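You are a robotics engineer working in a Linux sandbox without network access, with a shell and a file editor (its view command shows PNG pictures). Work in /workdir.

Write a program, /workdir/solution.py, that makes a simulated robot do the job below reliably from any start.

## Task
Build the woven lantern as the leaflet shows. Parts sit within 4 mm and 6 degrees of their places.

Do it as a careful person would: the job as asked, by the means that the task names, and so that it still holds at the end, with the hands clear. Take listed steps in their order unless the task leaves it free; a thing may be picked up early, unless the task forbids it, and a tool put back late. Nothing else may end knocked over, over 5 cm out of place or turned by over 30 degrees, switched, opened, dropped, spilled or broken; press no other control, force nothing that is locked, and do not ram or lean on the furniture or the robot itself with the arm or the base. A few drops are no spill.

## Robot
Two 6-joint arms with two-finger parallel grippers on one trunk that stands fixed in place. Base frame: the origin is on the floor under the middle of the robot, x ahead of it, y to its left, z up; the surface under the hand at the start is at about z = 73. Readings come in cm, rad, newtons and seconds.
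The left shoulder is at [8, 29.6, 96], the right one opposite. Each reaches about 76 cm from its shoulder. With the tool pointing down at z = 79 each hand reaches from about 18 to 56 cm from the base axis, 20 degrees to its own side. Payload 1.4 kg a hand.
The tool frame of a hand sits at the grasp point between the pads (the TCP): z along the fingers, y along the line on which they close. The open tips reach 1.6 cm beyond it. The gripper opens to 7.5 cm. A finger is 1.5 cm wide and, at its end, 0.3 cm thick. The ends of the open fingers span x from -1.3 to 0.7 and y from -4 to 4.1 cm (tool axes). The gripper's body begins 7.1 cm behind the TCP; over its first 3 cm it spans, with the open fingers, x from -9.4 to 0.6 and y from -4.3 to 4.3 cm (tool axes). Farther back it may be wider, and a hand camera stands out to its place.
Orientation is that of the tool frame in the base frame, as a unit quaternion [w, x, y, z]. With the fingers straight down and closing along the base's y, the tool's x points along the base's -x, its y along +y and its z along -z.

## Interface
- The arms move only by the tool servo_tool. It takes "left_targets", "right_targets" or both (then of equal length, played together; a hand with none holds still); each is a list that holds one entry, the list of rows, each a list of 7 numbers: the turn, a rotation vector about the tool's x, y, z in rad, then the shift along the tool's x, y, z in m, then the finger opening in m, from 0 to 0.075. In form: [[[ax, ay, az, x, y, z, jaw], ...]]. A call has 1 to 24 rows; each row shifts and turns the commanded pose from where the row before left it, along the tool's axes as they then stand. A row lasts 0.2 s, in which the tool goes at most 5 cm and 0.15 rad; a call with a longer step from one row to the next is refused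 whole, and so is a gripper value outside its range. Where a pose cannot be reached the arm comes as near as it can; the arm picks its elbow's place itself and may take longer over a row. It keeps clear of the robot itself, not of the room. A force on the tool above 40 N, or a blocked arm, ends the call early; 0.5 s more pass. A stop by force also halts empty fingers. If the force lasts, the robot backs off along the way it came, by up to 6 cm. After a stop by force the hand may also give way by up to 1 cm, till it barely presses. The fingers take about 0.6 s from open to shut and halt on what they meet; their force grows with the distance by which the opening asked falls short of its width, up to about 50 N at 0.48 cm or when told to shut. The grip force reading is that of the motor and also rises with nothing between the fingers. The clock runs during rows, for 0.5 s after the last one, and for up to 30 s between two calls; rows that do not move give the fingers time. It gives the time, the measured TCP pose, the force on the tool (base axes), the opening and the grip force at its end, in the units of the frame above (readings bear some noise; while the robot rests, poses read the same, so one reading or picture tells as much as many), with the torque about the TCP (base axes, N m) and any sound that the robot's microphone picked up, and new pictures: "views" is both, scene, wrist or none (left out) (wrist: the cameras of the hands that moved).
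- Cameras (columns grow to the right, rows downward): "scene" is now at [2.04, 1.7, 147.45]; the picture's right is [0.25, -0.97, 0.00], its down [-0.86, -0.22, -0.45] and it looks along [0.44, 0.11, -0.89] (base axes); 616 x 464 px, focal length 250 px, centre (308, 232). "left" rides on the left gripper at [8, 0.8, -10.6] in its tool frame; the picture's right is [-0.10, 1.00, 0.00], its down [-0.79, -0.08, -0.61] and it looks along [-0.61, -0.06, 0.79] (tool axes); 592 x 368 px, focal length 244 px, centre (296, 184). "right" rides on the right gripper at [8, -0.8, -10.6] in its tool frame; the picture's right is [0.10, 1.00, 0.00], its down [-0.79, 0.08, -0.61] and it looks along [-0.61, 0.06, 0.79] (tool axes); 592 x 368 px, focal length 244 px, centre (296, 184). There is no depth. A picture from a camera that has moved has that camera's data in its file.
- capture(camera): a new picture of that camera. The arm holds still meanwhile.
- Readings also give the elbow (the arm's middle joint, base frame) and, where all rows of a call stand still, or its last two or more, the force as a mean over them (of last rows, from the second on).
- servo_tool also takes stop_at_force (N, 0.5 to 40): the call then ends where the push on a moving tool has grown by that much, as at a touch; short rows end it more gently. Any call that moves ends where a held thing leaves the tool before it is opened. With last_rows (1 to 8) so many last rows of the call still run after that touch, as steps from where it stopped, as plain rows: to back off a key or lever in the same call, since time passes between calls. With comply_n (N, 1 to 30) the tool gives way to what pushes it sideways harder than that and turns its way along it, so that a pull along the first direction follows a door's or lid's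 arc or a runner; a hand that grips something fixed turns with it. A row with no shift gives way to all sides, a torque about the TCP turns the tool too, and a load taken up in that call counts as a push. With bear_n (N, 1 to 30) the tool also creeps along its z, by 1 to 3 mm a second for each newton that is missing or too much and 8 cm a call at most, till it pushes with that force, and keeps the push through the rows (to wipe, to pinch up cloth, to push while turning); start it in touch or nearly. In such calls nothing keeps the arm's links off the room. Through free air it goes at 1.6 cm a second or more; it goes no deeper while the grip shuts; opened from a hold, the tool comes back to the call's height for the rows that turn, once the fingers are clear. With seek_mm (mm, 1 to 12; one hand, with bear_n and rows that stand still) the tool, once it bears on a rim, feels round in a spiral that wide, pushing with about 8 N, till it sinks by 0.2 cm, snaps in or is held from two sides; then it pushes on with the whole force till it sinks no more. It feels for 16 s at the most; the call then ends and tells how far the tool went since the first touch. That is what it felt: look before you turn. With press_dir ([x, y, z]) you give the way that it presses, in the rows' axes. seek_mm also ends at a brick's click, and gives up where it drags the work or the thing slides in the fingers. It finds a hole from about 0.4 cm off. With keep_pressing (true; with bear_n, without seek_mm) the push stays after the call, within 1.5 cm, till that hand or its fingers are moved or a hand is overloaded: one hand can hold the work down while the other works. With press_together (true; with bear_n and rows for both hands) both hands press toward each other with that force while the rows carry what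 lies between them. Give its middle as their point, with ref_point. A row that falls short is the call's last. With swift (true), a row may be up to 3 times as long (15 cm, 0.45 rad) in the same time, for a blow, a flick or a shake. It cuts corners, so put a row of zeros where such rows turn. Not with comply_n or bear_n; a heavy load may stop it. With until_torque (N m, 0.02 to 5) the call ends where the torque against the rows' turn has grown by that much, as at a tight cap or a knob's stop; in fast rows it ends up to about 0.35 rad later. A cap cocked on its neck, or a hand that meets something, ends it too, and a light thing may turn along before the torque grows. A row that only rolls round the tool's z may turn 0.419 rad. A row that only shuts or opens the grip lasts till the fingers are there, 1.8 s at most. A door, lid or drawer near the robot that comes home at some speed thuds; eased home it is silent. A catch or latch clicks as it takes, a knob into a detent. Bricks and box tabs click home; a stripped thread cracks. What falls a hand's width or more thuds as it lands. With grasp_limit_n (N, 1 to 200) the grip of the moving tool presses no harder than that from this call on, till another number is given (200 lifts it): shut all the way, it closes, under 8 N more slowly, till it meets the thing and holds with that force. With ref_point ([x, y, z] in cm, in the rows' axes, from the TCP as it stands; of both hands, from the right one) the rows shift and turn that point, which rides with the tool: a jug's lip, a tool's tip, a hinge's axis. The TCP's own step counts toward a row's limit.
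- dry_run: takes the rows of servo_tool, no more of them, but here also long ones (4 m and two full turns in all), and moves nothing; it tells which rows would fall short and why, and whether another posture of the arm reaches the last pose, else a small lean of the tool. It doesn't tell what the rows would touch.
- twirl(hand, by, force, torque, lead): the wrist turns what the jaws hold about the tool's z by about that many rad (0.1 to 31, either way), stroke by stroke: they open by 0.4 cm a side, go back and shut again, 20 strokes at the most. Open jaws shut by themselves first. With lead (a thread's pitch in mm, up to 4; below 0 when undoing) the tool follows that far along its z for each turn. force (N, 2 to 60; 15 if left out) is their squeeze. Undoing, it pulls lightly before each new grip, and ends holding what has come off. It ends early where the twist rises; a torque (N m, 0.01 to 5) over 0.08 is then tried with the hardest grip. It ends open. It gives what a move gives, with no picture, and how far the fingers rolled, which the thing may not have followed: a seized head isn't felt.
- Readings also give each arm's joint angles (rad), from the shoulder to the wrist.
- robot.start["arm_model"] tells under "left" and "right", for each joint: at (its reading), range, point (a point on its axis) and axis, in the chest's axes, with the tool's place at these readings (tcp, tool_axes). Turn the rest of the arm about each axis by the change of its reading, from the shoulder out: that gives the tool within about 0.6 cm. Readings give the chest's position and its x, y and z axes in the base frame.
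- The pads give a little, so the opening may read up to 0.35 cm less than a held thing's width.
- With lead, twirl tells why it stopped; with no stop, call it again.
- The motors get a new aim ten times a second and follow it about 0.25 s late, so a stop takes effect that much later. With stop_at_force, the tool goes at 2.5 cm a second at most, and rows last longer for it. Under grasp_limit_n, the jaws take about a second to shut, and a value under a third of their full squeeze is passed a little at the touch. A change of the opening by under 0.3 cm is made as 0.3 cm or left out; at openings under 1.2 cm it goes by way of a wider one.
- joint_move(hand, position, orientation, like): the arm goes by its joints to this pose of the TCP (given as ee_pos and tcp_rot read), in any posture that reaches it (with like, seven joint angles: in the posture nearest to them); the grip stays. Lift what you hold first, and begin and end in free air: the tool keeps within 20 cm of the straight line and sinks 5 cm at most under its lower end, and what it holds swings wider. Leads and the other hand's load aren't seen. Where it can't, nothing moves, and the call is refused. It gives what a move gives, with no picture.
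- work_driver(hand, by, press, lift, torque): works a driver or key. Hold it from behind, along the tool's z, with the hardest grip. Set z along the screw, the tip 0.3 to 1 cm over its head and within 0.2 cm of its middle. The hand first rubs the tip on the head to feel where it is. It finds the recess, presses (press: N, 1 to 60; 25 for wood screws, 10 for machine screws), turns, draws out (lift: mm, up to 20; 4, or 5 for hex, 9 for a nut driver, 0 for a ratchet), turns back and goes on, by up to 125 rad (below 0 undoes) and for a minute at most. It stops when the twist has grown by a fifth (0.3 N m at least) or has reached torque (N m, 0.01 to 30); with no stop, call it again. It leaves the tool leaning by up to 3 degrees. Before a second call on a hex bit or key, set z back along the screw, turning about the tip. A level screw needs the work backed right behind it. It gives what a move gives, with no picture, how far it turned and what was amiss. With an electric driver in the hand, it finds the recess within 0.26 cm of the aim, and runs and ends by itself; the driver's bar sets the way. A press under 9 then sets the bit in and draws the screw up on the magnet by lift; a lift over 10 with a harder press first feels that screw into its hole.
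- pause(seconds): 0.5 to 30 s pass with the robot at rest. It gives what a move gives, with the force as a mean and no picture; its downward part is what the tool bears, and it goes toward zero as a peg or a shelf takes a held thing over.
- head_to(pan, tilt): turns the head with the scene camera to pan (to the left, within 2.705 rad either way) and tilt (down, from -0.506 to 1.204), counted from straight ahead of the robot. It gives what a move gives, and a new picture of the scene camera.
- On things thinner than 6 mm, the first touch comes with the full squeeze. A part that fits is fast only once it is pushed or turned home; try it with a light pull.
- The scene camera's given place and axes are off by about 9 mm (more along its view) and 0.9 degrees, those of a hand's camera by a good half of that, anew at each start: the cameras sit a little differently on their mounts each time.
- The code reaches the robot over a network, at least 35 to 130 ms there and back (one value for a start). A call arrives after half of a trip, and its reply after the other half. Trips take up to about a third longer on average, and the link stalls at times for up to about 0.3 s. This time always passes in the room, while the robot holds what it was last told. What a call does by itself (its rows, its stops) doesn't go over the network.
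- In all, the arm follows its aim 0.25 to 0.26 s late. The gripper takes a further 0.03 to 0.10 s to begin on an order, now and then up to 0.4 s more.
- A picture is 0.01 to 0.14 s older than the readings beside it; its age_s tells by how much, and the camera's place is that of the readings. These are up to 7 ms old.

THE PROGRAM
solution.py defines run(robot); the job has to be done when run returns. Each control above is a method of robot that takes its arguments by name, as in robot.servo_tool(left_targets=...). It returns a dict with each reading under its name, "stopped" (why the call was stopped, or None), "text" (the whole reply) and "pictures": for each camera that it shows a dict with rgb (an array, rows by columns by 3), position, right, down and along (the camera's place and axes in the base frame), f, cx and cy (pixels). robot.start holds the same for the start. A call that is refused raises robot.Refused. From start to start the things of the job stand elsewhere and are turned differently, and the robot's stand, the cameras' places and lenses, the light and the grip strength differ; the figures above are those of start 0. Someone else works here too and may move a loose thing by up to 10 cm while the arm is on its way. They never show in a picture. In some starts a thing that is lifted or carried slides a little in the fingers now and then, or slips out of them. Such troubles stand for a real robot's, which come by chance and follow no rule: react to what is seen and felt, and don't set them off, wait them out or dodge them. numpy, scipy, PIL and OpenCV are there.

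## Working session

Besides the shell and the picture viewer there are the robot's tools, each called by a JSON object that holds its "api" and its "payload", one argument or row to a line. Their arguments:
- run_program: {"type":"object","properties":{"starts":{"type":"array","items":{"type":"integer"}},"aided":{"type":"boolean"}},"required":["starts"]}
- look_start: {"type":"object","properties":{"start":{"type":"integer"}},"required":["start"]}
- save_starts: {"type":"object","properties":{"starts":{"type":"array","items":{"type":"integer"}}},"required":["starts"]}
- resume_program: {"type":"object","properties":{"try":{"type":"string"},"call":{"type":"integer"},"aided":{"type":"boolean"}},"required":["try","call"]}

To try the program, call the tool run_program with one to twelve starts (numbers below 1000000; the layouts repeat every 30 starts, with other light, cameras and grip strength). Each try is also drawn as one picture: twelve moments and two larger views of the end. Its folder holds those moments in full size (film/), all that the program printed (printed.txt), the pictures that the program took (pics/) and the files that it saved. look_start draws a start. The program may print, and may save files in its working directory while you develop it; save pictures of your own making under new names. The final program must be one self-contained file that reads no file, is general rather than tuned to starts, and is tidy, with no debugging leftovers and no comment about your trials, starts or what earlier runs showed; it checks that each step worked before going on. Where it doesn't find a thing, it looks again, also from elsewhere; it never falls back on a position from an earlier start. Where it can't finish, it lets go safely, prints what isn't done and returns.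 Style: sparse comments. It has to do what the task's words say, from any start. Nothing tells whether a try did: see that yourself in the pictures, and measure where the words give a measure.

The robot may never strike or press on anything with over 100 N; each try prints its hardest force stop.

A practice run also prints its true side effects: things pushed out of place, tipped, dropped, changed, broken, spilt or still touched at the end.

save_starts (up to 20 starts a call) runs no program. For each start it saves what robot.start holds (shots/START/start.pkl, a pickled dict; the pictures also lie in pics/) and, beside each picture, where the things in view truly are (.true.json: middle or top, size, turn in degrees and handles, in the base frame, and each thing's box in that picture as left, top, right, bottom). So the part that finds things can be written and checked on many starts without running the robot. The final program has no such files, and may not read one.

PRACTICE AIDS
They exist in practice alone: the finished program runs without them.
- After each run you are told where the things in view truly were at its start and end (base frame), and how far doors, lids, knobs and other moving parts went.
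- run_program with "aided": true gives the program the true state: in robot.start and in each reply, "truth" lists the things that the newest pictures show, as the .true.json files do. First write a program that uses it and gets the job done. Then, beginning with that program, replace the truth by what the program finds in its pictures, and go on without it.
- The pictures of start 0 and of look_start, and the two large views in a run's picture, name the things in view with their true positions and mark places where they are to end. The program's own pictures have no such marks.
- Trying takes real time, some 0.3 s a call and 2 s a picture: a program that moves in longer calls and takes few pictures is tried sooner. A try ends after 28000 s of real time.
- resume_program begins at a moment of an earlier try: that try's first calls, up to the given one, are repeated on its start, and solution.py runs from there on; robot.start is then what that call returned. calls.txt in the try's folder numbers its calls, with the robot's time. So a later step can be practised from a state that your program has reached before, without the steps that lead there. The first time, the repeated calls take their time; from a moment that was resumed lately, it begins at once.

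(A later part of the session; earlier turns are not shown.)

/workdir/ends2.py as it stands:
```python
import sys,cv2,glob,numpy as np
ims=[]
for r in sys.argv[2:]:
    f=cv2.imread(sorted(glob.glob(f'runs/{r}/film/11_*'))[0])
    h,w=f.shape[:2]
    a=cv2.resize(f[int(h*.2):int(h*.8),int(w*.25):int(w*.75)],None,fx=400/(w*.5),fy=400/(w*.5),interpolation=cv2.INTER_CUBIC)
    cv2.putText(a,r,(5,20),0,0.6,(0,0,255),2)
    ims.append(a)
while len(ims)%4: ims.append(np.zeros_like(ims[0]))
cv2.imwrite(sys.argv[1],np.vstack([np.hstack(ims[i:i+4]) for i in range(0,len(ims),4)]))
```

{"api": "run_program", "payload": {
  "starts": [342,330,332,333,335,336,337,338,340,341,344,345]
}}

```text
start 342: the program ran to its end; ended at 1208 s after 595 calls; force stops 0; side effects: none; picture: runs/058_start342/film.png
truly, at the start (base frame, cm): drilled lantern foot middle [46.7, 11.3, 74.5], turned -137.0 degrees; battery candle middle [65.9, -12.2, 76.3], turned -57.0 degrees; cane rib middle [45.5, -1.7, 82.5], turned 90.0 degrees; cane rib middle [45.5, -5.9, 82.5], turned 90.0 degrees; cane rib middle [45.5, -10.1, 82.5], turned 90.0 degrees; cane rib middle [45.5, -14.3, 82.5], turned 90.0 degrees; cane rib middle [50.5, -1.7, 82.5], turned 90.0 degrees; cane rib middle [50.5, -5.9, 82.5], turned 90.0 degrees; cane rib middle [50.5, -10.1, 82.5], turned 90.0 degrees; cane rib middle [50.5, -14.3, 82.5], turned 90.0 degrees; black lantern band middle [32.2, 58.3, 74.5], turned -41.0 degrees; wide openwork band middle [53.8, 33.6, 74.5], turned 3.0 degrees; striped lantern band middle [31.6, -28.1, 74.5], turned -141.0 degrees; narrow openwork band middle [60.4, 55.9, 74.5], turned 59.0 degrees; red lantern band middle [35.3, 35.9, 74.5], turned -11.0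 degrees; black lantern crown middle [29.3, -7.7, 74.3], turned -68.0 degrees
truly, at the end (base frame, cm): drilled lantern foot middle [46.7, 11.3, 74.5], turned -137.0 degrees; battery candle middle [46.8, 11.3, 78.5], turned -14.0 degrees; cane rib middle [51.3, 11.1, 82.5], turned 77.0 degrees; cane rib middle [49.8, 8.0, 82.5], turned 122.0 degrees; cane rib middle [47.0, 15.9, 82.5], turned -69.0 degrees; cane rib middle [46.6, 6.8, 82.5], turned -126.0 degrees; black lantern band middle [46.8, 11.3, 76.6], turned -113.0 degrees; wide openwork band middle [46.9, 11.2, 79.5], turned -30.0 degrees; striped lantern band middle [46.7, 11.3, 82.4], turned -113.0 degrees; narrow openwork band middle [46.9, 11.3, 85.3], turned 13.0 degrees; red lantern band middle [46.9, 11.3, 88.2], turned -56.0 degrees; black lantern crown middle [46.7, 11.3, 91.0], turned -37.0 degrees; cream inner hoop middle [31.8, -59.5, 73.7], turned -90.0 degrees
The lantern is built.

start 330: the program ran to its end; ended at 885 s after 450 calls; force stops 0; side effects: none; picture: runs/058_start330/film.png
truly, at the start (base frame, cm): drilled lantern foot middle [28.8, 28.0, 74.5], turned 21.0 degrees; battery candle middle [59.8, -0.4, 76.3], turned -155.0 degrees; cane rib middle [40.5, 8.3, 82.5], turned 90.0 degrees; cane rib middle [40.5, 4.1, 82.5], turned 90.0 degrees; cane rib middle [40.5, -0.1, 82.5], turned 90.0 degrees; cane rib middle [40.5, -4.3, 82.5], turned 90.0 degrees; cane rib middle [45.5, 8.3, 82.5], turned 90.0 degrees; cane rib middle [45.5, 4.1, 82.5], turned 90.0 degrees; cane rib middle [45.5, -0.1, 82.5], turned 90.0 degrees; cane rib middle [45.5, -4.3, 82.5], turned 90.0 degrees; black lantern band middle [29.3, 68.8, 74.5], turned -123.0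 degrees; wide openwork band middle [41.4, 50.1, 74.5], turned -93.0 degrees; striped lantern band middle [29.6, -22.0, 74.5], turned -35.0 degrees; narrow openwork band middle [59.6, 63.4, 74.5], turned 109.0 degrees; red lantern band middle [26.9, 50.8, 74.5], turned 85.0 degrees; black lantern crown middle [30.4, 5.5, 74.3], turned 91.0 degrees
truly, at the end (base frame, cm): drilled lantern foot middle [28.8, 28.0, 74.5], turned 21.0 degrees; battery candle middle [28.8, 28.0, 78.5], turned -166.0 degrees; cane rib middle [32.9, 26.0, 82.5], turned 145.0 degrees; cane rib middle [27.1, 32.2, 82.5], turned -170.0 degrees; cane rib middle [30.3, 23.7, 82.5], turned 100.0 degrees; black lantern band middle [29.0, 28.0, 76.6], turned 172.0 degrees; wide openwork band middle [29.0, 28.0, 79.5], turned -128.0 degrees; striped lantern band middle [29.1, 27.9, 82.4], turned 13.0 degrees; narrow openwork band middle [29.2, 28.0, 85.3], turned 63.0 degrees; red lantern band middle [29.0, 28.1, 88.2], turned 57.0 degrees; black lantern crown middle [29.0, 27.9, 91.0], turned 131.0 degrees; cream inner hoop middle [26.8, -49.5, 73.7], turned -90.0 degrees; red-rayed woven tray middle [39.0, -70.0, 76.1], turned -90.0 degrees; split rim peg middle [27.0, -84.6, 76.4], turned 0.0 degrees; split rim peg middle [27.0, -88.0, 76.4], turned 0.0 degrees
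The lantern is built.

start 332: the program ran to its end; ended at 1051 s after 525 calls; force stops 0; side effects: none; picture: runs/058_start332/film.png
truly, at the start (base frame, cm): drilled lantern foot middle [49.9, 20.7, 74.5], turned -103.0 degrees; battery candle middle [37.7, -1.8, 76.3], turned -162.0 degrees; cane rib middle [45.5, 3.3, 82.5], turned 90.0 degrees; cane rib middle [45.5, -0.9, 82.5], turned 90.0 degrees; cane rib middle [45.5, -5.1, 82.5], turned 90.0 degrees; cane rib middle [45.5, -9.3, 82.5], turned 90.0 degrees; cane rib middle [50.5, 3.3, 82.5], turned 90.0 degrees; cane rib middle [50.5, -0.9, 82.5], turned 90.0 degrees; cane rib middle [50.5, -5.1, 82.5], turned 90.0 degrees; cane rib middle [50.5, -9.3, 82.5], turned 90.0 degrees; black lantern band middle [30.4, 57.5, 74.5], turned -67.0 degrees; wide openwork band middle [52.0, 39.3, 74.5], turned -96.0 degrees; striped lantern band middle [31.7, -22.0, 74.5], turned 43.0 degrees; narrow openwork band middle [60.0, 55.5, 74.5], turned 7.0 degrees; red lantern band middle [28.3, 36.5, 74.5], turned -67.0 degrees; black lantern crown middle [27.6, -0.1, 74.3], turned -8.0 degrees
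truly, at the end (base frame, cm): drilled lantern foot middle [49.9, 20.7, 74.5], turned -103.0 degrees; battery candle middle [50.0, 20.8, 78.5], turned -141.0 degrees; cane rib middle [54.3, 19.6, 82.5], turned 66.0 degrees; cane rib middle [47.5, 24.6, 82.5], turned -69.0 degrees; cane rib middle [52.3, 16.9, 82.5], turned 111.0 degrees; cane rib middle [48.9, 16.3, 82.5], turned 88.0 degrees; black lantern band middle [50.1, 20.7, 76.6], turned -130.0 degrees; wide openwork band middle [50.0, 20.7, 79.5], turned -122.0 degrees; striped lantern band middle [49.9, 20.6, 82.4], turned 86.0 degrees; narrow openwork band middle [50.1, 20.6, 85.3], turned -34.0 degrees; red lantern band middle [50.0, 20.8, 88.2], turned -133.0 degrees; black lantern crown middle [49.9, 20.6, 91.0], turned 48.0 degrees; cream inner hoop middle [31.8, -54.5, 73.7], turned -90.0 degrees
Trying again: the striped band is not under the hand.
The lantern is built.

start 333: the program ran to its end; ended at 940 s after 480 calls; force stops 0; side effects: none; picture: runs/058_start333/film.png
truly, at the start (base frame, cm): drilled lantern foot middle [41.9, 16.1, 74.5], turned 133.0 degrees; battery candle middle [24.1, 14.9, 76.3], turned 20.0 degrees; cane rib middle [40.5, -1.7, 82.5], turned 90.0 degrees; cane rib middle [40.5, -5.9, 82.5], turned 90.0 degrees; cane rib middle [40.5, -10.1, 82.5], turned 90.0 degrees; cane rib middle [40.5, -14.3, 82.5], turned 90.0 degrees; cane rib middle [45.5, -1.7, 82.5], turned 90.0 degrees; cane rib middle [45.5, -5.9, 82.5], turned 90.0 degrees; cane rib middle [45.5, -10.1, 82.5], turned 90.0 degrees; cane rib middle [45.5, -14.3, 82.5], turned 90.0 degrees; black lantern band middle [35.2, 55.1, 74.5], turned 84.0 degrees; wide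 openwork band middle [40.6, 37.2, 74.5], turned -91.0 degrees; striped lantern band middle [28.4, -27.9, 74.5], turned -83.0 degrees; narrow openwork band middle [54.2, 55.2, 74.5], turned -51.0 degrees; red lantern band middle [21.9, 32.4, 74.5], turned 80.0 degrees; black lantern crown middle [30.3, -2.3, 74.3], turned -84.0 degrees
truly, at the end (base frame, cm): drilled lantern foot middle [42.0, 16.0, 74.5], turned 134.0 degrees; battery candle middle [42.0, 16.1, 78.5], turned 84.0 degrees; cane rib middle [45.1, 12.8, 82.5], turned 122.0 degrees; cane rib middle [41.8, 11.5, 82.5], turned 82.0 degrees; cane rib middle [42.0, 20.6, 82.5], turned 77.0 degrees; black lantern band middle [41.9, 15.9, 76.6], turned 17.0 degrees; wide openwork band middle [42.0, 16.0, 79.5], turned -126.0 degrees; striped lantern band middle [42.1, 16.1, 82.4], turned -47.0 degrees; narrow openwork band middle [41.9, 16.0, 85.3], turned -98.0 degrees; red lantern band middle [41.8, 16.0, 88.2], turned -24.0 degrees; black lantern crown middle [42.0, 16.0, 91.0], turned -50.0 degrees; cream inner hoop middle [26.8, -59.5, 73.7], turned -90.0 degrees; black outer hoop middle [46.2, -51.5, 73.7], turned -90.0 degrees
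The lantern is built.

start 335: the program ran to its end; ended at 997 s after 542 calls; force stops 0; side effects: none; picture: runs/058_start335/film.png
truly, at the start (base frame, cm): drilled lantern foot middle [44.6, 18.8, 74.5], turned 51.0 degrees; battery candle middle [20.3, 8.4, 76.3], turned 43.0 degrees; cane rib middle [40.5, 3.3, 82.5], turned 90.0 degrees; cane rib middle [40.5, -0.9, 82.5], turned 90.0 degrees; cane rib middle [40.5, -5.1, 82.5], turned 90.0 degrees; cane rib middle [40.5, -9.3, 82.5], turned 90.0 degrees; cane rib middle [45.5, 3.3, 82.5], turned 90.0 degrees; cane rib middle [45.5, -0.9, 82.5], turned 90.0 degrees; cane rib middle [45.5, -5.1, 82.5], turned 90.0 degrees; cane rib middle [45.5, -9.3, 82.5], turned 90.0 degrees; black lantern band middle [27.2, 52.2, 74.5], turned 11.0 degrees; wide openwork band middle [46.7, 41.5, 74.5], turned 156.0 degrees; striped lantern band middle [31.4, -18.1, 74.5], turned 89.0 degrees; narrow openwork band middle [44.4, 61.2, 74.5], turned -83.0 degrees; red lantern band middle [23.6, 35.2, 74.5], turned -170.0 degrees; black lantern crown middle [26.7, -4.0, 74.3], turned 88.0 degrees
truly, at the end (base frame, cm): drilled lantern foot middle [44.7, 18.8, 74.5], turned 51.0 degrees; battery candle middle [44.7, 18.8, 78.5], turned 11.0 degrees; cane rib middle [48.2, 15.9, 82.5], turned 130.0 degrees; cane rib middle [45.1, 14.3, 82.5], turned 108.0 degrees; cane rib middle [44.1, 23.3, 82.5], turned 176.0 degrees; black lantern band middle [44.8, 18.8, 76.6], turned -42.0 degrees; wide openwork band middle [44.7, 18.9, 79.5], turned 122.0 degrees; striped lantern band middle [44.7, 18.6, 82.4], turned 134.0 degrees; narrow openwork band middle [44.6, 18.8, 85.3], turned -139.0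 degrees; red lantern band middle [44.7, 18.8, 88.2], turned 114.0 degrees; black lantern crown middle [44.7, 18.7, 91.0], turned 145.0 degrees; cream inner hoop middle [26.8, -54.5, 73.7], turned -90.0 degrees
The lantern is built.

start 336: the program ran to its end; ended at 1016 s after 482 calls; force stops 0; side effects: none; picture: runs/058_start336/film.png
truly, at the start (base frame, cm): drilled lantern foot middle [41.8, 13.3, 74.5], turned 84.0 degrees; battery candle middle [27.1, 11.9, 76.3], turned 164.0 degrees; cane rib middle [40.5, -6.7, 82.5], turned 90.0 degrees; cane rib middle [40.5, -10.9, 82.5], turned 90.0 degrees; cane rib middle [40.5, -15.1, 82.5], turned 90.0 degrees; cane rib middle [40.5, -19.3, 82.5], turned 90.0 degrees; cane rib middle [45.5, -6.7, 82.5], turned 90.0 degrees; cane rib middle [45.5, -10.9, 82.5], turned 90.0 degrees; cane rib middle [45.5, -15.1, 82.5], turned 90.0 degrees; cane rib middle [45.5, -19.3, 82.5], turned 90.0 degrees; black lantern band middle [27.9, 50.1, 74.5], turned -107.0 degrees; wide openwork band middle [46.0, 30.7, 74.5], turned -178.0 degrees; striped lantern band middle [36.0, -32.2, 74.5], turned 50.0 degrees; narrow openwork band middle [49.9, 49.7, 74.5], turned 28.0 degrees; red lantern band middle [24.8, 28.6, 74.5], turned -81.0 degrees; black lantern crown middle [24.0, -9.2, 74.3], turned 166.0 degrees
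truly, at the end (base frame, cm): drilled lantern foot middle [41.8, 13.3, 74.5], turned 84.0 degrees; battery candle middle [41.8, 13.4, 78.5], turned -156.0 degrees; cane rib middle [44.6, 9.8, 82.5], turned 138.0 degrees; cane rib middle [42.2, 17.9, 82.5], turned -84.0 degrees; cane rib middle [41.3, 8.8, 82.5], turned -153.0 degrees; black lantern band middle [41.9, 13.3, 76.6], turned -174.0 degrees; wide openwork band middle [41.9, 13.3, 79.5], turned 155.0 degrees; striped lantern band middle [41.9, 13.3, 82.4], turned 76.0 degrees; narrow openwork band middle [41.9, 13.3, 85.3], turned -22.0 degrees; red lantern band middle [41.8, 13.5, 88.2], turned -163.0 degrees; black lantern crown middle [41.8, 13.2, 91.0], turned -138.0 degrees; cream inner hoop middle [26.8, -64.5, 73.7], turned -90.0 degrees
The lantern is built.

start 337: the program ran to its end; ended at 1020 s after 538 calls; force stops 0; side effects: none; picture: runs/058_start337/film.png
truly, at the start (base frame, cm): drilled lantern foot middle [41.4, 17.3, 74.5], turned -72.0 degrees; battery candle middle [23.6, 17.6, 76.3], turned 93.0 degrees; cane rib middle [40.5, 3.3, 82.5], turned 90.0 degrees; cane rib middle [40.5, -0.9, 82.5], turned 90.0 degrees; cane rib middle [40.5, -5.1, 82.5], turned 90.0 degrees; cane rib middle [40.5, -9.3, 82.5], turned 90.0 degrees; cane rib middle [45.5, 3.3, 82.5], turned 90.0 degrees; cane rib middle [45.5, -0.9, 82.5], turned 90.0 degrees; cane rib middle [45.5, -5.1, 82.5], turned 90.0 degrees; cane rib middle [45.5, -9.3, 82.5], turned 90.0 degrees; black lantern band middle [29.3, 61.1, 74.5], turned 167.0 degrees; wide openwork band middle [43.5, 37.6, 74.5], turned -92.0 degrees; striped lantern band middle [39.7, -21.2, 74.5], turned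 -159.0 degrees; narrow openwork band middle [64.8, 47.3, 74.5], turned -137.0 degrees; red lantern band middle [26.2, 42.7, 74.5], turned -4.0 degrees; black lantern crown middle [24.0, 27.2, 74.3], turned 9.0 degrees
truly, at the end (base frame, cm): drilled lantern foot middle [41.4, 17.3, 74.5], turned -72.0 degrees; battery candle middle [41.4, 17.3, 78.5], turned 132.0 degrees; cane rib middle [45.4, 15.2, 82.5], turned 142.0 degrees; cane rib middle [45.7, 18.7, 82.5], turned 119.0 degrees; cane rib middle [40.0, 21.6, 82.5], turned 119.0 degrees; cane rib middle [42.7, 12.9, 82.5], turned 96.0 degrees; black lantern band middle [41.5, 17.2, 76.6], turned 81.0 degrees; wide openwork band middle [41.5, 17.2, 79.5], turned -124.0 degrees; striped lantern band middle [41.5, 17.3, 82.4], turned -131.0 degrees; narrow openwork band middle [41.5, 17.3, 85.3], turned -175.0 degrees; red lantern band middle [41.6, 17.3, 88.2], turned -101.0 degrees; black lantern crown middle [41.4, 17.2, 91.0], turned 76.0 degrees; cream inner hoop middle [26.8, -54.5, 73.7], turned -90.0 degrees; red-rayed woven tray middle [39.0, -75.0, 76.1], turned -90.0 degrees; black outer hoop middle [46.2, -46.5, 73.7], turned -90.0 degrees
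Trying again: the black band is not under the hand.
The lantern is built.

start 338: the program ran to its end; ended at 943 s after 490 calls; force stops 0; side effects: none; picture: runs/058_start338/film.png
truly, at the start (base frame, cm): drilled lantern foot middle [35.2, 22.2, 74.5], turned 162.0 degrees; battery candle middle [17.9, 13.0, 76.3], turned 82.0 degrees; cane rib middle [40.5, 3.3, 82.5], turned 90.0 degrees; cane rib middle [40.5, -0.9, 82.5], turned 90.0 degrees; cane rib middle [40.5, -5.1, 82.5], turned 90.0 degrees; cane rib middle [40.5, -9.3, 82.5], turned 90.0 degrees; cane rib middle [45.5, 3.3, 82.5], turned 90.0 degrees; cane rib middle [45.5, -0.9, 82.5], turned 90.0 degrees; cane rib middle [45.5, -5.1, 82.5], turned 90.0 degrees; cane rib middle [45.5, -9.3, 82.5], turned 90.0 degrees; black lantern band middle [33.1, 60.5, 74.5], turned 15.0 degrees; wide openwork band middle [38.7, 41.8, 74.5], turned 101.0 degrees; striped lantern band middle [30.3, -22.2, 74.5], turned 91.0 degrees; narrow openwork band middle [53.0, 61.3, 74.5], turned 154.0 degrees; red lantern band middle [22.3, 39.1, 74.5], turned -178.0 degrees; black lantern crown middle [26.3, -4.2, 74.3], turned -54.0 degrees
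truly, at the end (base frame, cm): drilled lantern foot middle [35.3, 22.2, 74.5], turned 162.0 degrees; battery candle middle [35.3, 22.2, 78.5], turned -2.0 degrees; cane rib middle [39.6, 20.6, 82.5], turned 74.0 degrees; cane rib middle [39.3, 24.3, 82.5], turned 128.0 degrees; cane rib middle [33.2, 26.2, 82.5], turned 128.0 degrees; cane rib middle [37.3, 18.1, 82.5], turned 106.0 degrees; black lantern band middle [35.2, 22.1, 76.6], turned -43.0 degrees; wide openwork band middle [35.2, 22.2, 79.5], turned 64.0 degrees; striped lantern band middle [35.2, 22.1, 82.4], turned 150.0 degrees; narrow openwork band middle [35.3, 22.1, 85.3], turned 105.0 degrees; red lantern band middle [35.2, 22.2, 88.2], turned 88.0 degrees; black lantern crown middle [35.3, 22.0, 91.0], turned 3.0 degrees; cream inner hoop middle [26.8, -54.5, 73.7], turned -90.0 degrees; red-rayed woven tray middle [39.0, -75.0, 76.1], turned -90.0 degrees; black outer hoop middle [46.2, -46.5, 73.7], turned -90.0 degrees
The lantern is built.

start 340: the program ran to its end; ended at 1110 s after 541 calls; force stops 0; side effects: none; picture: runs/058_start340/film.png
truly, at the start (base frame, cm): drilled lantern foot middle [44.6, 13.1, 74.5], turned 1.0 degrees; battery candle middle [55.7, -4.7, 76.3], turned 58.0 degrees; cane rib middle [40.5, -1.7, 82.5], turned 90.0 degrees; cane rib middle [40.5, -5.9, 82.5], turned 90.0 degrees; cane rib middle [40.5, -10.1, 82.5], turned 90.0 degrees; cane rib middle [40.5, -14.3, 82.5], turned 90.0 degrees; cane rib middle [45.5, -1.7, 82.5], turned 90.0 degrees; cane rib middle [45.5, -5.9, 82.5], turned 90.0 degrees; cane rib middle [45.5, -10.1, 82.5], turned 90.0 degrees; cane rib middle [45.5, -14.3, 82.5], turned 90.0 degrees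; black lantern band middle [26.4, 54.3, 74.5], turned -71.0 degrees; wide openwork band middle [43.2, 33.8, 74.5], turned -60.0 degrees; striped lantern band middle [25.6, -16.0, 74.5], turned 174.0 degrees; narrow openwork band middle [50.6, 55.6, 74.5], turned 1.0 degrees; red lantern band middle [23.2, 35.5, 74.5], turned 10.0 degrees; black lantern crown middle [59.1, -20.4, 74.3], turned -13.0 degrees
truly, at the end (base frame, cm): drilled lantern foot middle [44.7, 13.1, 74.5], turned 1.0 degrees; battery candle middle [44.7, 13.2, 78.5], turned 81.0 degrees; cane rib middle [48.0, 10.0, 82.5], turned 125.0 degrees; cane rib middle [49.2, 13.2, 82.5], turned 100.0 degrees; cane rib middle [44.9, 8.6, 82.5], turned 103.0 degrees; cane rib middle [44.6, 17.7, 82.5], turned -59.0 degrees; black lantern band middle [44.7, 13.2, 76.6], turned -145.0 degrees; wide openwork band middle [44.7, 13.1, 79.5], turned -89.0 degrees; striped lantern band middle [44.8, 13.1, 82.4], turned -146.0 degrees; narrow openwork band middle [44.8, 13.2, 85.3], turned -52.0 degrees; red lantern band middle [44.7, 13.2, 88.2], turned -81.0 degrees; black lantern crown middle [44.6, 13.1, 91.0], turned 55.0 degrees; cream inner hoop middle [26.8, -59.5, 73.7], turned -90.0 degrees; black outer hoop middle [46.2, -51.5, 73.7], turned -90.0 degrees
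The lantern is built.

start 341: the program ran to its end; ended at 992 s after 491 calls; force stops 0; side effects: none; picture: runs/058_start341/film.png
truly, at the start (base frame, cm): drilled lantern foot middle [42.4, 23.2, 74.5], turned -106.0 degrees; battery candle middle [58.1, 1.3, 76.3], turned -173.0 degrees; cane rib middle [40.5, 3.3, 82.5], turned 90.0 degrees; cane rib middle [40.5, -0.9, 82.5], turned 90.0 degrees; cane rib middle [40.5, -5.1, 82.5], turned 90.0 degrees; cane rib middle [40.5, -9.3, 82.5], turned 90.0 degrees; cane rib middle [45.5, 3.3, 82.5], turned 90.0 degrees; cane rib middle [45.5, -0.9, 82.5], turned 90.0 degrees; cane rib middle [45.5, -5.1, 82.5], turned 90.0 degrees; cane rib middle [45.5, -9.3, 82.5], turned 90.0 degrees; black lantern band middle [24.7, 43.8, 74.5], turned 95.0 degrees; wide openwork band middle [47.9, 42.2, 74.5], turned -89.0 degrees; striped lantern band middle [44.0, -22.8, 74.5], turned 62.0 degrees; narrow openwork band middle [42.9, 59.7, 74.5], turned -122.0 degrees; red lantern band middle [24.3, 27.5, 74.5], turned 94.0 degrees; black lantern crown middle [29.6, -4.8, 74.3], turned -116.0 degrees
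truly, at the end (base frame, cm): drilled lantern foot middle [42.5, 23.2, 74.5], turned -106.0 degrees; battery candle middle [42.6, 23.2, 78.5], turned -157.0 degrees; cane rib middle [46.9, 21.8, 82.5], turned 81.0 degrees; cane rib middle [46.5, 25.3, 82.5], turned 130.0 degrees; cane rib middle [40.3, 27.1, 82.5], turned 131.0 degrees; cane rib middle [44.7, 19.2, 82.5], turned 108.0 degrees; black lantern band middle [42.4, 23.2, 76.6], turned 24.0 degrees; wide openwork band middle [42.5, 23.2, 79.5], turned -118.0 degrees; striped lantern band middle [42.6, 23.3, 82.4], turned 106.0 degrees; narrow openwork band middle [42.7, 23.3, 85.3], turned -166.0 degrees; red lantern band middle [42.7, 23.1, 88.2], turned 144.0 degrees; black lantern crown middle [42.5, 23.1, 91.0], turned -65.0 degrees; cream inner hoop middle [26.8, -54.5, 73.7], turned -90.0 degrees; red-rayed woven tray middle [39.0, -75.0, 76.1], turned -90.0 degrees; black outer hoop middle [46.2, -46.5, 73.7], turned -90.0 degrees
Trying again: the red band is not in the fingers.
The lantern is built.

start 344: the program ran to its end; ended at 1455 s after 664 calls; force stops 0; side effects: none; picture: runs/058_start344/film.png
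truly, at the start (base frame, cm): drilled lantern foot middle [27.9, 11.6, 74.5], turned 95.0 degrees; battery candle middle [18.8, -21.3, 76.3], turned 17.0 degrees; cane rib middle [40.5, -6.7, 82.5], turned 90.0 degrees; cane rib middle [40.5, -10.9, 82.5], turned 90.0 degrees; cane rib middle [40.5, -15.1, 82.5], turned 90.0 degrees; cane rib middle [40.5, -19.3, 82.5], turned 90.0 degrees; cane rib middle [45.5, -6.7, 82.5], turned 90.0 degrees; cane rib middle [45.5, -10.9, 82.5], turned 90.0 degrees; cane rib middle [45.5, -15.1, 82.5], turned 90.0 degrees; cane rib middle [45.5, -19.3, 82.5], turned 90.0 degrees; black lantern band middle [23.4, 49.7, 74.5], turned -86.0 degrees; wide openwork band middle [41.8, 30.0, 74.5], turned -87.0 degrees; striped lantern band middle [34.7, -35.9, 74.5], turned 20.0 degrees; narrow openwork band middle [43.1, 49.0, 74.5], turned -167.0 degrees; red lantern band middle [24.7, 31.2, 74.5], turned -81.0 degrees; black lantern crown middle [24.2, -6.3, 74.3], turned 42.0 degrees
truly, at the end (base frame, cm): drilled lantern foot middle [27.9, 11.5, 74.5], turned 95.0 degrees; battery candle middle [27.9, 11.5, 78.5], turned 111.0 degrees; cane rib middle [31.3, 8.5, 82.5], turned 61.0 degrees; cane rib middle [28.2, 7.0, 82.5], turned 106.0 degrees; cane rib middle [25.0, 8.1, 82.5], turned -141.0 degrees; cane rib middle [27.3, 16.1, 82.5], turned -120.0 degrees; black lantern band middle [27.7, 11.6, 76.6], turned -153.0 degrees; wide openwork band middle [28.0, 11.5, 79.5], turned -121.0 degrees; striped lantern band middle [28.1, 11.4, 82.4], turned 140.0 degrees; narrow openwork band middle [28.0, 11.3, 85.3], turned 121.0 degrees; red lantern band middle [28.0, 11.3, 88.2], turned -64.0 degrees; black lantern crown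 middle [27.9, 11.5, 91.0], turned 75.0 degrees; cream inner hoop middle [26.8, -64.5, 73.7], turned -90.0 degrees
Trying again: the wide openwork band is not under the hand.
The lantern is built.

start 345: the program ran to its end; ended at 887 s after 443 calls; force stops 0; side effects: none; picture: runs/058_start345/film.png
truly, at the start (base frame, cm): drilled lantern foot middle [41.4, 21.3, 74.5], turned 53.0 degrees; battery candle middle [20.3, 15.8, 76.3], turned 164.0 degrees; cane rib middle [40.5, 3.3, 82.5], turned 90.0 degrees; cane rib middle [40.5, -0.9, 82.5], turned 90.0 degrees; cane rib middle [40.5, -5.1, 82.5], turned 90.0 degrees; cane rib middle [40.5, -9.3, 82.5], turned 90.0 degrees; cane rib middle [45.5, 3.3, 82.5], turned 90.0 degrees; cane rib middle [45.5, -0.9, 82.5], turned 90.0 degrees; cane rib middle [45.5, -5.1, 82.5], turned 90.0 degrees; cane rib middle [45.5, -9.3, 82.5], turned 90.0 degrees; black lantern band middle [26.7, 61.5, 74.5], turned -6.0 degrees; wide openwork band middle [48.2, 41.7, 74.5], turned -94.0 degrees; striped lantern band middle [35.5, -21.4, 74.5], turned -1.0 degrees; narrow openwork band middle [53.8, 61.5, 74.5], turned -22.0 degrees; red lantern band middle [29.0, 43.4, 74.5], turned 82.0 degrees; black lantern crown middle [23.7, -5.9, 74.3], turned -91.0 degrees
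truly, at the end (base frame, cm): drilled lantern foot middle [41.4, 21.3, 74.5], turned 53.0 degrees; battery candle middle [41.4, 21.3, 78.5], turned 98.0 degrees; cane rib middle [45.9, 22.0, 82.5], turned 109.0 degrees; cane rib middle [45.1, 18.5, 82.5], turned 146.0 degrees; cane rib middle [42.1, 16.8, 82.5], turned 110.0 degrees; cane rib middle [40.8, 25.8, 82.5], turned 162.0 degrees; cane rib middle [37.7, 24.1, 82.5], turned 140.0 degrees; black lantern band middle [41.5, 21.2, 76.6], turned -79.0 degrees; wide openwork band middle [41.5, 21.2, 79.5], turned -124.0 degrees; striped lantern band middle [41.5, 21.3, 82.4], turned 45.0 degrees; narrow openwork band middle [41.5, 21.2, 85.3], turned -71.0 degrees; red lantern band middle [41.4, 21.4, 88.2], turned 28.0 degrees; black lantern crown middle [41.4, 21.3, 91.0], turned -19.0 degrees; cream inner hoop middle [26.8, -54.5, 73.7], turned -90.0 degrees
The lantern is built.
```

```bash
cd /workdir; python3 ends2.py ends058.png $(cd runs; ls -d 058_*); cat src/h_parts.py; ls runs/058_start330; ls runs/058_start330/pics | grep png | tail -22 | tr '\n' ' '
```

```text
def grip_on(name, yaw, tilt, side):
    """The tool's pose in a part's frame: across the candle, spread in the crown's hole, or on a band's wall."""
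    shape, R = SHAPES[name], attitude(yaw, tilt)
    if name == "candle":
        return pose((shape.height - 1.5) * Z - R @ [-0.4, 0, 0.5], R)
    if name == "crown":
        return pose((shape.height - 1.1) * Z - R @ [0, 0, 1.6], R)
    R, z = turn(yaw * Z) @ turn(side * LEAN * X) @ attitude(0, tilt), shape.height - 0.8
    wall = z * Z + np.interp(z, *shape.profile.T[::-1]) * side * level(yaw + np.pi / 2)
    return pose(wall - R @ [np.interp(tilt, (-0.45, 0, 0.9), (-1.3, -0.55, 0.15)), 0, 0.85], R)


def way_off(tool):
    """The shift that takes the tool off a part: up, or back along the fingers where they point at the trunk."""
    return 4.5 * (tool[:3, 2] / tool[2, 2] if tool[0, 2] < -0.3 else Z)


def jaws_for(name):
    """The openings for coming up to a part, for holding it and for letting it go."""
    return {"candle": (6.2, 0, 5.0), "crown": (0.6, 3.2, 0.6)}.get(name, (3.0, 0, 1.4))


def grips_for(name):
    """(cost, tilt, side) of the grips that hold a part well."""
    tilts = [20, 10, 30, 0, 40] + (name != "crown") * [50, -12, -25] + (name == "candle") * [55, 59, -38, -45]
    rate, sides = {"candle": 0.01, "crown": 0.03}.get(name, 0.015), (1, -1) if "band" in name else (1,)
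    return [(rate * abs(tilt - 20), np.radians(tilt), side) for tilt in tilts for side in sides]


class Parts:
    """The steps that pick up the round parts and put them on the foot. The right hand only brings them nearer."""

    def seat(self, name):
        height = 0 if name == "candle" else 0.2 + 2.9 * STACK.index(name)
        return pose(self.foot[:3, 3] + height * Z)

    def lantern(self):
        return ["foot", "ring", *self.placed, *(("rib", hole) for hole in self.holes)]

    def pick_plan(self, hand, name, T, grips):
        """The tool's pose for picking up a part that lies at T, and its clearance."""
        toppled, options = T[2, 2] < 0.5, []
        ahead = heading(T[2, :3]) if toppled else hand.arm.bearing(T[:3, 3])
        for cost, tilt, side in grips:
            for yaw in [np.pi * (tilt > 0)] if toppled else np.radians(np.arange(-100, 101, 12.5)):
                tool = T @ grip_on(name, ahead + yaw, tilt, side)
                options.append((cost + 0.4 * abs(yaw) * (not toppled), [tool, shifted(tool, way_off(tool))], tool))
        wide = jaws_for(name)[0]
        return hand.choose(options, 1.3, [name, "arm"] + ["table"] * (not toppled), wide, swept_balls(wide))

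    def slide(self, tool):
        """How far above its seat a band has to be let go, so that the hand keeps clear of the ribs."""
        balls, heights = moved(hand_balls(1.4), tool), np.arange(17, 0.1, -0.2)
        balls = balls[np.linalg.norm(balls[:, :2] - self.foot[:2, 3], axis=1) < 7 + balls[:, 3]]
        P = balls[:, :3] + heights[:, None, None] * Z
        room = np.min([(self.solids["rib", hole](P) - balls[:, 3]).min(1) for hole in self.holes], 0)
        return heights[np.minimum.accumulate(room) > 0.3].min(initial=17)

    def put_plan(self, name, held):
        """The part's poses over the lantern and where it is let go, and the clearance."""
        hand, seat, options = self.left, self.seat(name), []
        facing = heading(inv(held)[:3, 1]) - np.pi / 2
        hover = (RING_TOP + 1.4 if name == "candle" else 92.8) - seat[2, 3]
        for yaw in np.radians(np.arange(-90, 91, 7.5)):
            T = seat @ pose(R=turn((hand.arm.bearing(seat[:3, 3]) + yaw - facing) * Z))
            slide = self.slide(T @ inv(held)) if "band" in name else 0.15 * (name == "crown")
            poses = shifted(T, hover * Z), shifted(T, slide * Z)
            options.append((0.4 * abs(yaw) + 0.25 * slide, [P @ inv(held) for P in poses], poses))
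        return hand.choose(options, 1.3, self.lantern() + [name, "arm"], jaws_for(name)[2], NO_BALLS)

    def fitting_grips(self, name):
        """The grips with which the left hand can put a part in its place, with the cost of doing so."""
        fitting = []
        for cost, tilt, side in grips_for(name):
            if name == "candle" and not 0 <= tilt < 0.9:
                continue
            held = inv(grip_on(name, 0, tilt, side))
            poses, room = self.put_plan(name, held)
            spare = self.put_plan(name, held @ pose(-Z, turn(0.05 * Y)))[1] if room > 0.8 else 0
            if spare > 0.5:
                fitting.append((cost + 0.25 * (poses[1][2, 3] - self.seat(name)[2, 3]), tilt, side))
        return fitting

    def carrier(self, name, fitting):
        """Which hand takes a part, the tool's pose for it, and whether it can go on to the lantern."""
        tool, room = self.pick_plan(self.left, name, self.at[name], fitting)
        if room > 0.8:
            return self.left, tool, True
        plans = [(hand, *self.pick_plan(hand, name, self.at[name], grips_for(name))) for hand in self.hands]
        merit = lambda plan: min(plan[2], 1.3) - 0.01 * plan[0].arm.distance(self.at[name])
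        hand, other_tool, other_room = max(plans, key=merit)
        if room > max(other_room - 0.2, 0.2):
            return self.left, tool, True
        return hand, other_tool if other_room > 0.1 else None, False

    def fetch(self, name):
        """Ends with the part in the left hand; one that lies awkwardly is first set down nearer."""
        fitting = self.fitting_grips(name)
        for hand in self.hands:
            if name in hand.left_at:
                self.at.setdefault(name, hand.left_at.pop(name))
        for _ in range(5):
            if name not in self.at:
                self.survey(name)
            hand = self.carrier(name, fitting)[0]
            self.ready(hand)
            if not self.locate(hand, name):
                continue
            chosen, tool, onward = self.carrier(name, fitting)
            if tool is None:
                raise Trouble(f"the {name} is out of reach")
            self.ready(chosen)
            self.pick(chosen, name, tool)
            if onward:
                return
            self.set_down(chosen, fitting)
        raise Trouble(f"the {name} cannot be got hold of")

    def pick(self, hand, name, tool):
        wide, tight, _ = jaws_for(name)
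        hand.go(shifted(tool, way_off(tool)), jaw=wide, rest=1, picture=True)
        view, shape, near = hand.view(NO_BALLS), SHAPES[name], self.at[name]
        T, score = max(fit_part(view, shape, near), find_part(view, shape, near, 2), key=lambda fit: fit[1])
        shift = offset(near, T)[3:]
        self.note("pick", hand.side, name, offset(self.at[name], T)[3:], round(score, 2), np.degrees(heading(tool[:3, 1]) - np.pi / 2), np.degrees(np.arcsin(-tool[2, 0])))
        if score < 0.28 or np.linalg.norm(shift) > 2:
            raise Trouble(f"the {name} is not under the hand")
        tool = shifted(tool, shift)
        if np.linalg.norm(offset(hand.T, tool)[3:5]) > 0.4:
            hand.glide(shifted(tool, 0.85 * way_off(tool)), step=1.5)
        hand.glide(tool, step=1.5)
        hand.settle(tool, 0.2)
        hand.seize(tight)
        hand.hold(name, inv(hand.T) @ T)
        del self.at[name]
        self.furnish()
        hand.rise(way_off(tool), rest=1, picture=True)
        self.see_load(hand)

    def see_load(self, hand):
        held, quality = find_held_part(hand.own_view(NO_BALLS), SHAPES[hand.holds], hand.held)
        self.note("held", hand.holds, hand.gap, offset(hand.held, held), round(quality, 2))
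        if quality > 0.3:
            hand.hold(hand.holds, held)

    def free_spots(self, hand, radius):
        """Bare places on the table, the handiest first."""
        spots = spots_in(24, 52, -28, 60, 3)
        solids = [drum(T[:3, 3], SHAPES[name].radius, 80) for name, T in self.at.items()]
        solids += [self.solids[name] for name in ("foot", "block", "leaflet")]
        spots = spots[np.min([solid(spots + Z) for solid in solids], 0) > radius + 2.5]
        far = lambda hand: np.linalg.norm(spots[:, :2] - hand.arm.point[0, :2], axis=1)
        cost = np.abs(far(self.left) - 40) + np.maximum(far(hand) - 45, 0) + 0.5 * np.abs(spots[:, 0] - 32)
        return spots[np.argsort(cost)]

    def set_down(self, hand, fitting=None):
        """Sets a part on the table, where the left hand can take it with a fitting grip."""
        name, facing = hand.holds, heading(inv(hand.held)[:3, 1]) - np.pi / 2
        for spot in self.free_spots(hand, SHAPES[name].radius)[:40]:
            options = []
            for yaw in np.radians(np.arange(-90, 91, 15)):
                tool = pose(spot + 0.25 * Z, turn((hand.arm.bearing(spot) + yaw - facing) * Z)) @ inv(hand.held)
                options.append((0.4 * abs(yaw), [tool, shifted(tool, 4.5 * Z)], tool))
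            tool, room = hand.choose(options, 1.5, ["table"], jaws_for(name)[2], NO_BALLS)
            if room > 1 and (not fitting or self.pick_plan(self.left, name, pose(spot), fitting)[1] > 1.2):
                break
        else:
            raise Trouble(f"there is no place to set the {name} down")
        self.note("set down", hand.side, name, spot)
        hand.go(shifted(tool, 4.5 * Z), rest=1, picture=True)
        place = tool @ hand.held
        self.see_load(hand)
        tool = place @ inv(hand.held)
        hand.glide(tool, step=1.2)
        hand.settle(tool, 0.2, hand.held[:3, 3])
        hand.let_go(jaws_for(name)[2])
        hand.rise(4.5 * Z)
        self.at[name] = pose(spot)
        self.furnish()

    def lay_down_rib(self, hand):
        spots, options = self.free_spots(hand, 6)[:40:5], []
        for spot, yaw, lean in itertools.product(spots, np.arange(0, 6.2, 0.8), (1.5, 1, 0.5, 0)):
            for spin in np.arange(4) * np.pi / 2:
                tool = pose(spot + Z, turn(lean * level(yaw)) @ turn(spin * Z)) @ inv(hand.held)
                options.append((-0.5 * lean, [tool], tool))
        tool, room = hand.choose(options, 0.5)
        if room < 0.2:
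            raise Trouble("there is no place to lay the rib down")
        hand.go(tool)
        hand.let_go(3)
        hand.rise(4 * Z)

    def hover(self, name):
        """Brings the load over its place and sees how it lies in the fingers; returns where it is let go."""
        hand = self.left
        self.ready(hand)
        for move in (hand.go, hand.glide):
            poses, room = self.put_plan(name, hand.held)
            if room < 0.2:
                raise Trouble(f"the {name} lies badly in the fingers")
            before = hand.held
            move(poses[0] @ inv(hand.held), rest=1, picture=True)
            self.see_load(hand)
            if np.linalg.norm(offset(before, hand.held) * [7, 7, 7, 1, 1, 1]) < 0.5:
                break
        return poses[1]

    def add_candle(self):
        hand = self.left
        self.fetch("candle")
        seat = self.hover("candle")
        for attempt in range(6):
            view = hand.view(moved([[0, 0, z, 2.0] for z in (0.5, 2, 3.5, 5)], hand.T @ hand.held))
            foot, _, quality = fit_outline([view], self.foot, foot_outline, (8, 5, 3, 2), [0.01] * 3 + [0.5] * 3)
            self.note("ring", offset(self.foot, foot), round(quality, 2))
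            if quality < 0.4:
                raise Trouble("the foot is not in its place")
            mouth = apply(foot, (RING_TOP - FOOT_TOP) * Z) + 0.04 * max(attempt - 1, 0) * level(2.4 * attempt)
            at = lambda height: pose(mouth + height * Z, seat[:3, :3]) @ inv(hand.held)
            if self.insert(at, mouth, Z, 1.4) > 0.65:
                break
            hand.glide(at(1.4), step=0.7, rest=1, picture=True)
            self.see_load(hand)
        else:
            raise Trouble("the candle does not go into the ring")
        hand.let_go(jaws_for("candle")[2])
        hand.rise(5.5 * Z, rest=1, picture=True)
        elsewhere = (self.look_at(hand, mouth, yaw, 0.3, 18, ["ring"]) and self.candle_stands() for yaw in (0.7, -0.7))
        if not self.candle_stands() and not any(elsewhere):
            raise Trouble("the candle does not stand in the ring")
        self.placed.append("candle")
        self.furnish()

    def candle_stands(self):
        outline, spread = SHAPES["candle"].outline, [1e-3] * 3 + [0.05] * 3
        T, _, quality = fit_outline([self.left.view(NO_BALLS)], self.seat("candle"), outline, (6, 4, 3), spread)
        self.note("candle", offset(self.seat("candle"), T)[3:], round(quality, 2))
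        return quality > 0.4 and np.linalg.norm(offset(self.seat("candle"), T)) < 0.7

    def add_ring(self, name):
        """Lowers a band or the crown over the ribs as far as the hand can follow, and lets it go."""
        hand = self.left
        if name not in self.placed and name not in self.at:
            self.placed += [name] * (name in self.stack_offsets([name]))
        if name not in self.placed:
            self.fetch(name)
            low = self.hover(name)
            self.note("slide", name, round(low[2, 3] - self.seat(name)[2, 3], 1))
            hand.glide(low @ inv(hand.held), step=1.5)
            hand.settle(low @ inv(hand.held), 0.1, hand.held[:3, 3], 6)
            self.note("off", apply(hand.T, hand.held[:3, 3]) - low[:3, 3])
            hand.let_go(jaws_for(name)[2])
            hand.rise((93.5 - low[2, 3]) * Z)
            self.placed.append(name)
        self.furnish()
        self.true_up()

    def stack_offsets(self, names):
        """How far each of these parts lies off the lantern's middle, if it is seen at the height of its seat."""
        views, offsets = self.lantern_views(), {}
        solids = {name: self.solids[name] for name in self.lantern()}
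        for name in reversed(names):
            shape, seat = SHAPES[name], self.seat(name)
            off, quality = find_stacked_part(views, shape, seat, [solids[other] for other in solids if other != name])
            self.note("   stack", name, off[:2], round(quality, 2))
            if quality > 0.3 and not ribs_show(views, shape, seat):
                offsets[name], solids[name] = off * [1, 1, 0], shape.solid(shifted(seat, off))
        return offsets

    def true_up(self):
        """Pushes what has landed off the middle to its place, from the bottom up.

        The ribs centre the lowest band, and the narrow one is hidden once the red one lies on it.
        """
        top, pushed, way, deeper = self.placed[-1], None, None, 0
        names = [name for name in self.placed[2:-1] if name != "narrow openwork band"] + [top]
        for allowed in np.linspace(0.18, 0.3, 9):
            offsets = self.stack_offsets(names)
            if top not in offsets:
                raise Trouble(f"the {self.placed.pop()} is not on its seat")
            for name, off in reversed(offsets.items()):
                size = np.linalg.norm(off)
                if name != STACK[0] and size > (allowed if name == top else 0.3):
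                    again = name == pushed and unit(off) @ way > 0.7
                    pushed, way, deeper = name, unit(off), deeper + 0.6 * size if again else 0.15
                    if self.push(name, way, deeper):
                        break
                    if size > 0.38:
                        raise Trouble(f"the {name} lies off the middle, out of the fingers' reach")
            else:
                return
        raise Trouble("the bands do not stay in the middle")

    def push_options(self, name, way):
        """Poses in which the tips of the shut fingers just touch a seated part, from about this side."""
        seat, balls, bearing = self.seat(name), hand_balls(0), self.left.arm.bearing(self.foot[:3, 3])
        tips, shape = balls[balls[:, 2] > 1], SHAPES[name]
        asides, yaws = np.arange(-1.05, 1.1, 0.35), np.arange(-1.6, 1.7, 0.4)
        for aside, yaw, tilt, lean in itertools.product(asides, yaws, (0, 0.4, 0.8), (0, 0.3, 0.6)):
            out = level(heading(way) + aside)
            R = turn(lean * np.cross(Z, out)) @ attitude(bearing + yaw, tilt)
            tip = tips[np.argmin(tips[:, :3] @ R.T @ out)]
            reach = np.interp(1.2, *shape.profile.T[::-1]) + shape.skin + tip[3]
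            T = pose(seat[:3, 3] + 1.2 * Z + reach * out - R @ tip[:3], R)
            gaps = self.solids[name](apply(T, balls[:, :3])) - balls[:, 3]
            if gaps[balls[:, 2] < 0].min() > 0.25:
                T = shifted(T, -gaps.min() * out)
                cost = 0.45 * abs(aside) + 0.1 * (abs(yaw) + tilt + abs(lean - 0.3))
                yield cost, [T, shifted(T, 2.2 * out)], (T, out, tip[:3])

    def push(self, name, way, deeper):
        hand = self.left
        choice, room = hand.choose(self.push_options(name, way), 0.8, [name], 0)
        self.note("push", name, way[:2], round(deeper, 2), round(room, 2))
        if room < 0.4:
            return False
        T, out, tip = choice
        T = shifted(T, -deeper * out)
        hand.go(shifted(T, 2.2 * out), margin=1.5, jaw=0)
        hand.glide(shifted(T, 0.9 * out), step=1)
        hand.shove(T, tip, -out)
        hand.glide(shifted(T, 2.2 * out), step=1)
        return True


calls.txt
film
film.png
pics
printed.txt
solution.py
369_left.png 372_left.png 379_left.png 380_left.png 381_left.png 383_left.png 389_left.png 390_left.png 396_left.png 397_left.png 405_left.png 406_left.png 415_left.png 418_left.png 419_left.png 474_left.png 475_left.png 477_left.png 482_left.png 483_left.png 492_left.png 494_left.png 
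```

View /workdir/ends058.png

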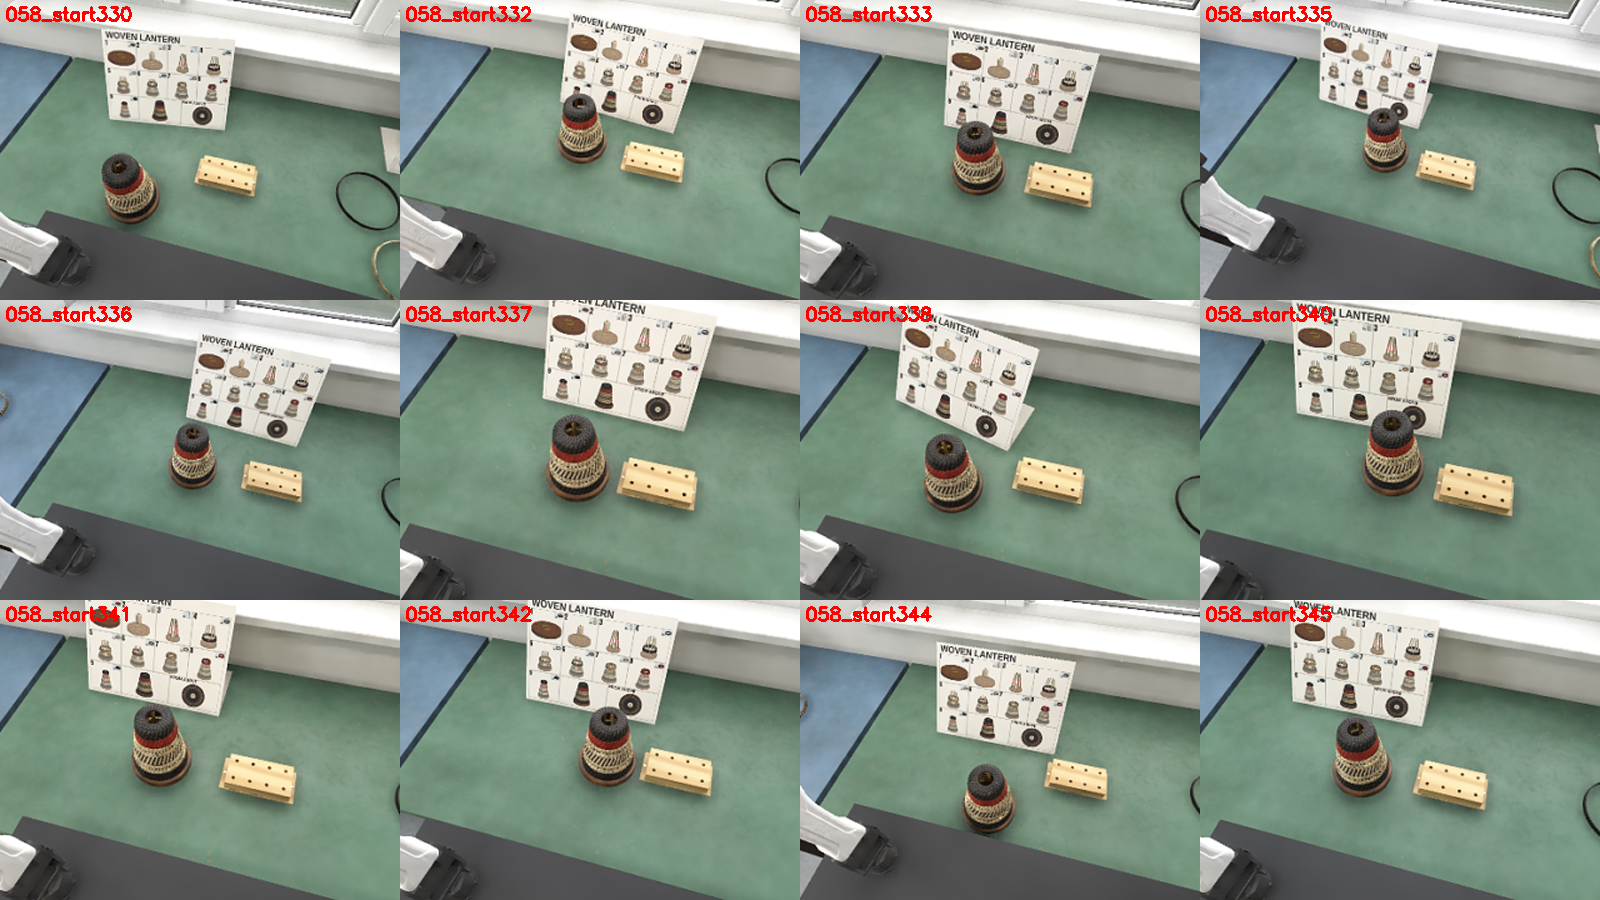

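{"api": "save_starts", "payload": {
  "starts": [330]
}}

```text
shots/330: start.pkl, pics/000_scene.true.json, pics/000_right.true.json, pics/000_left.true.json
```

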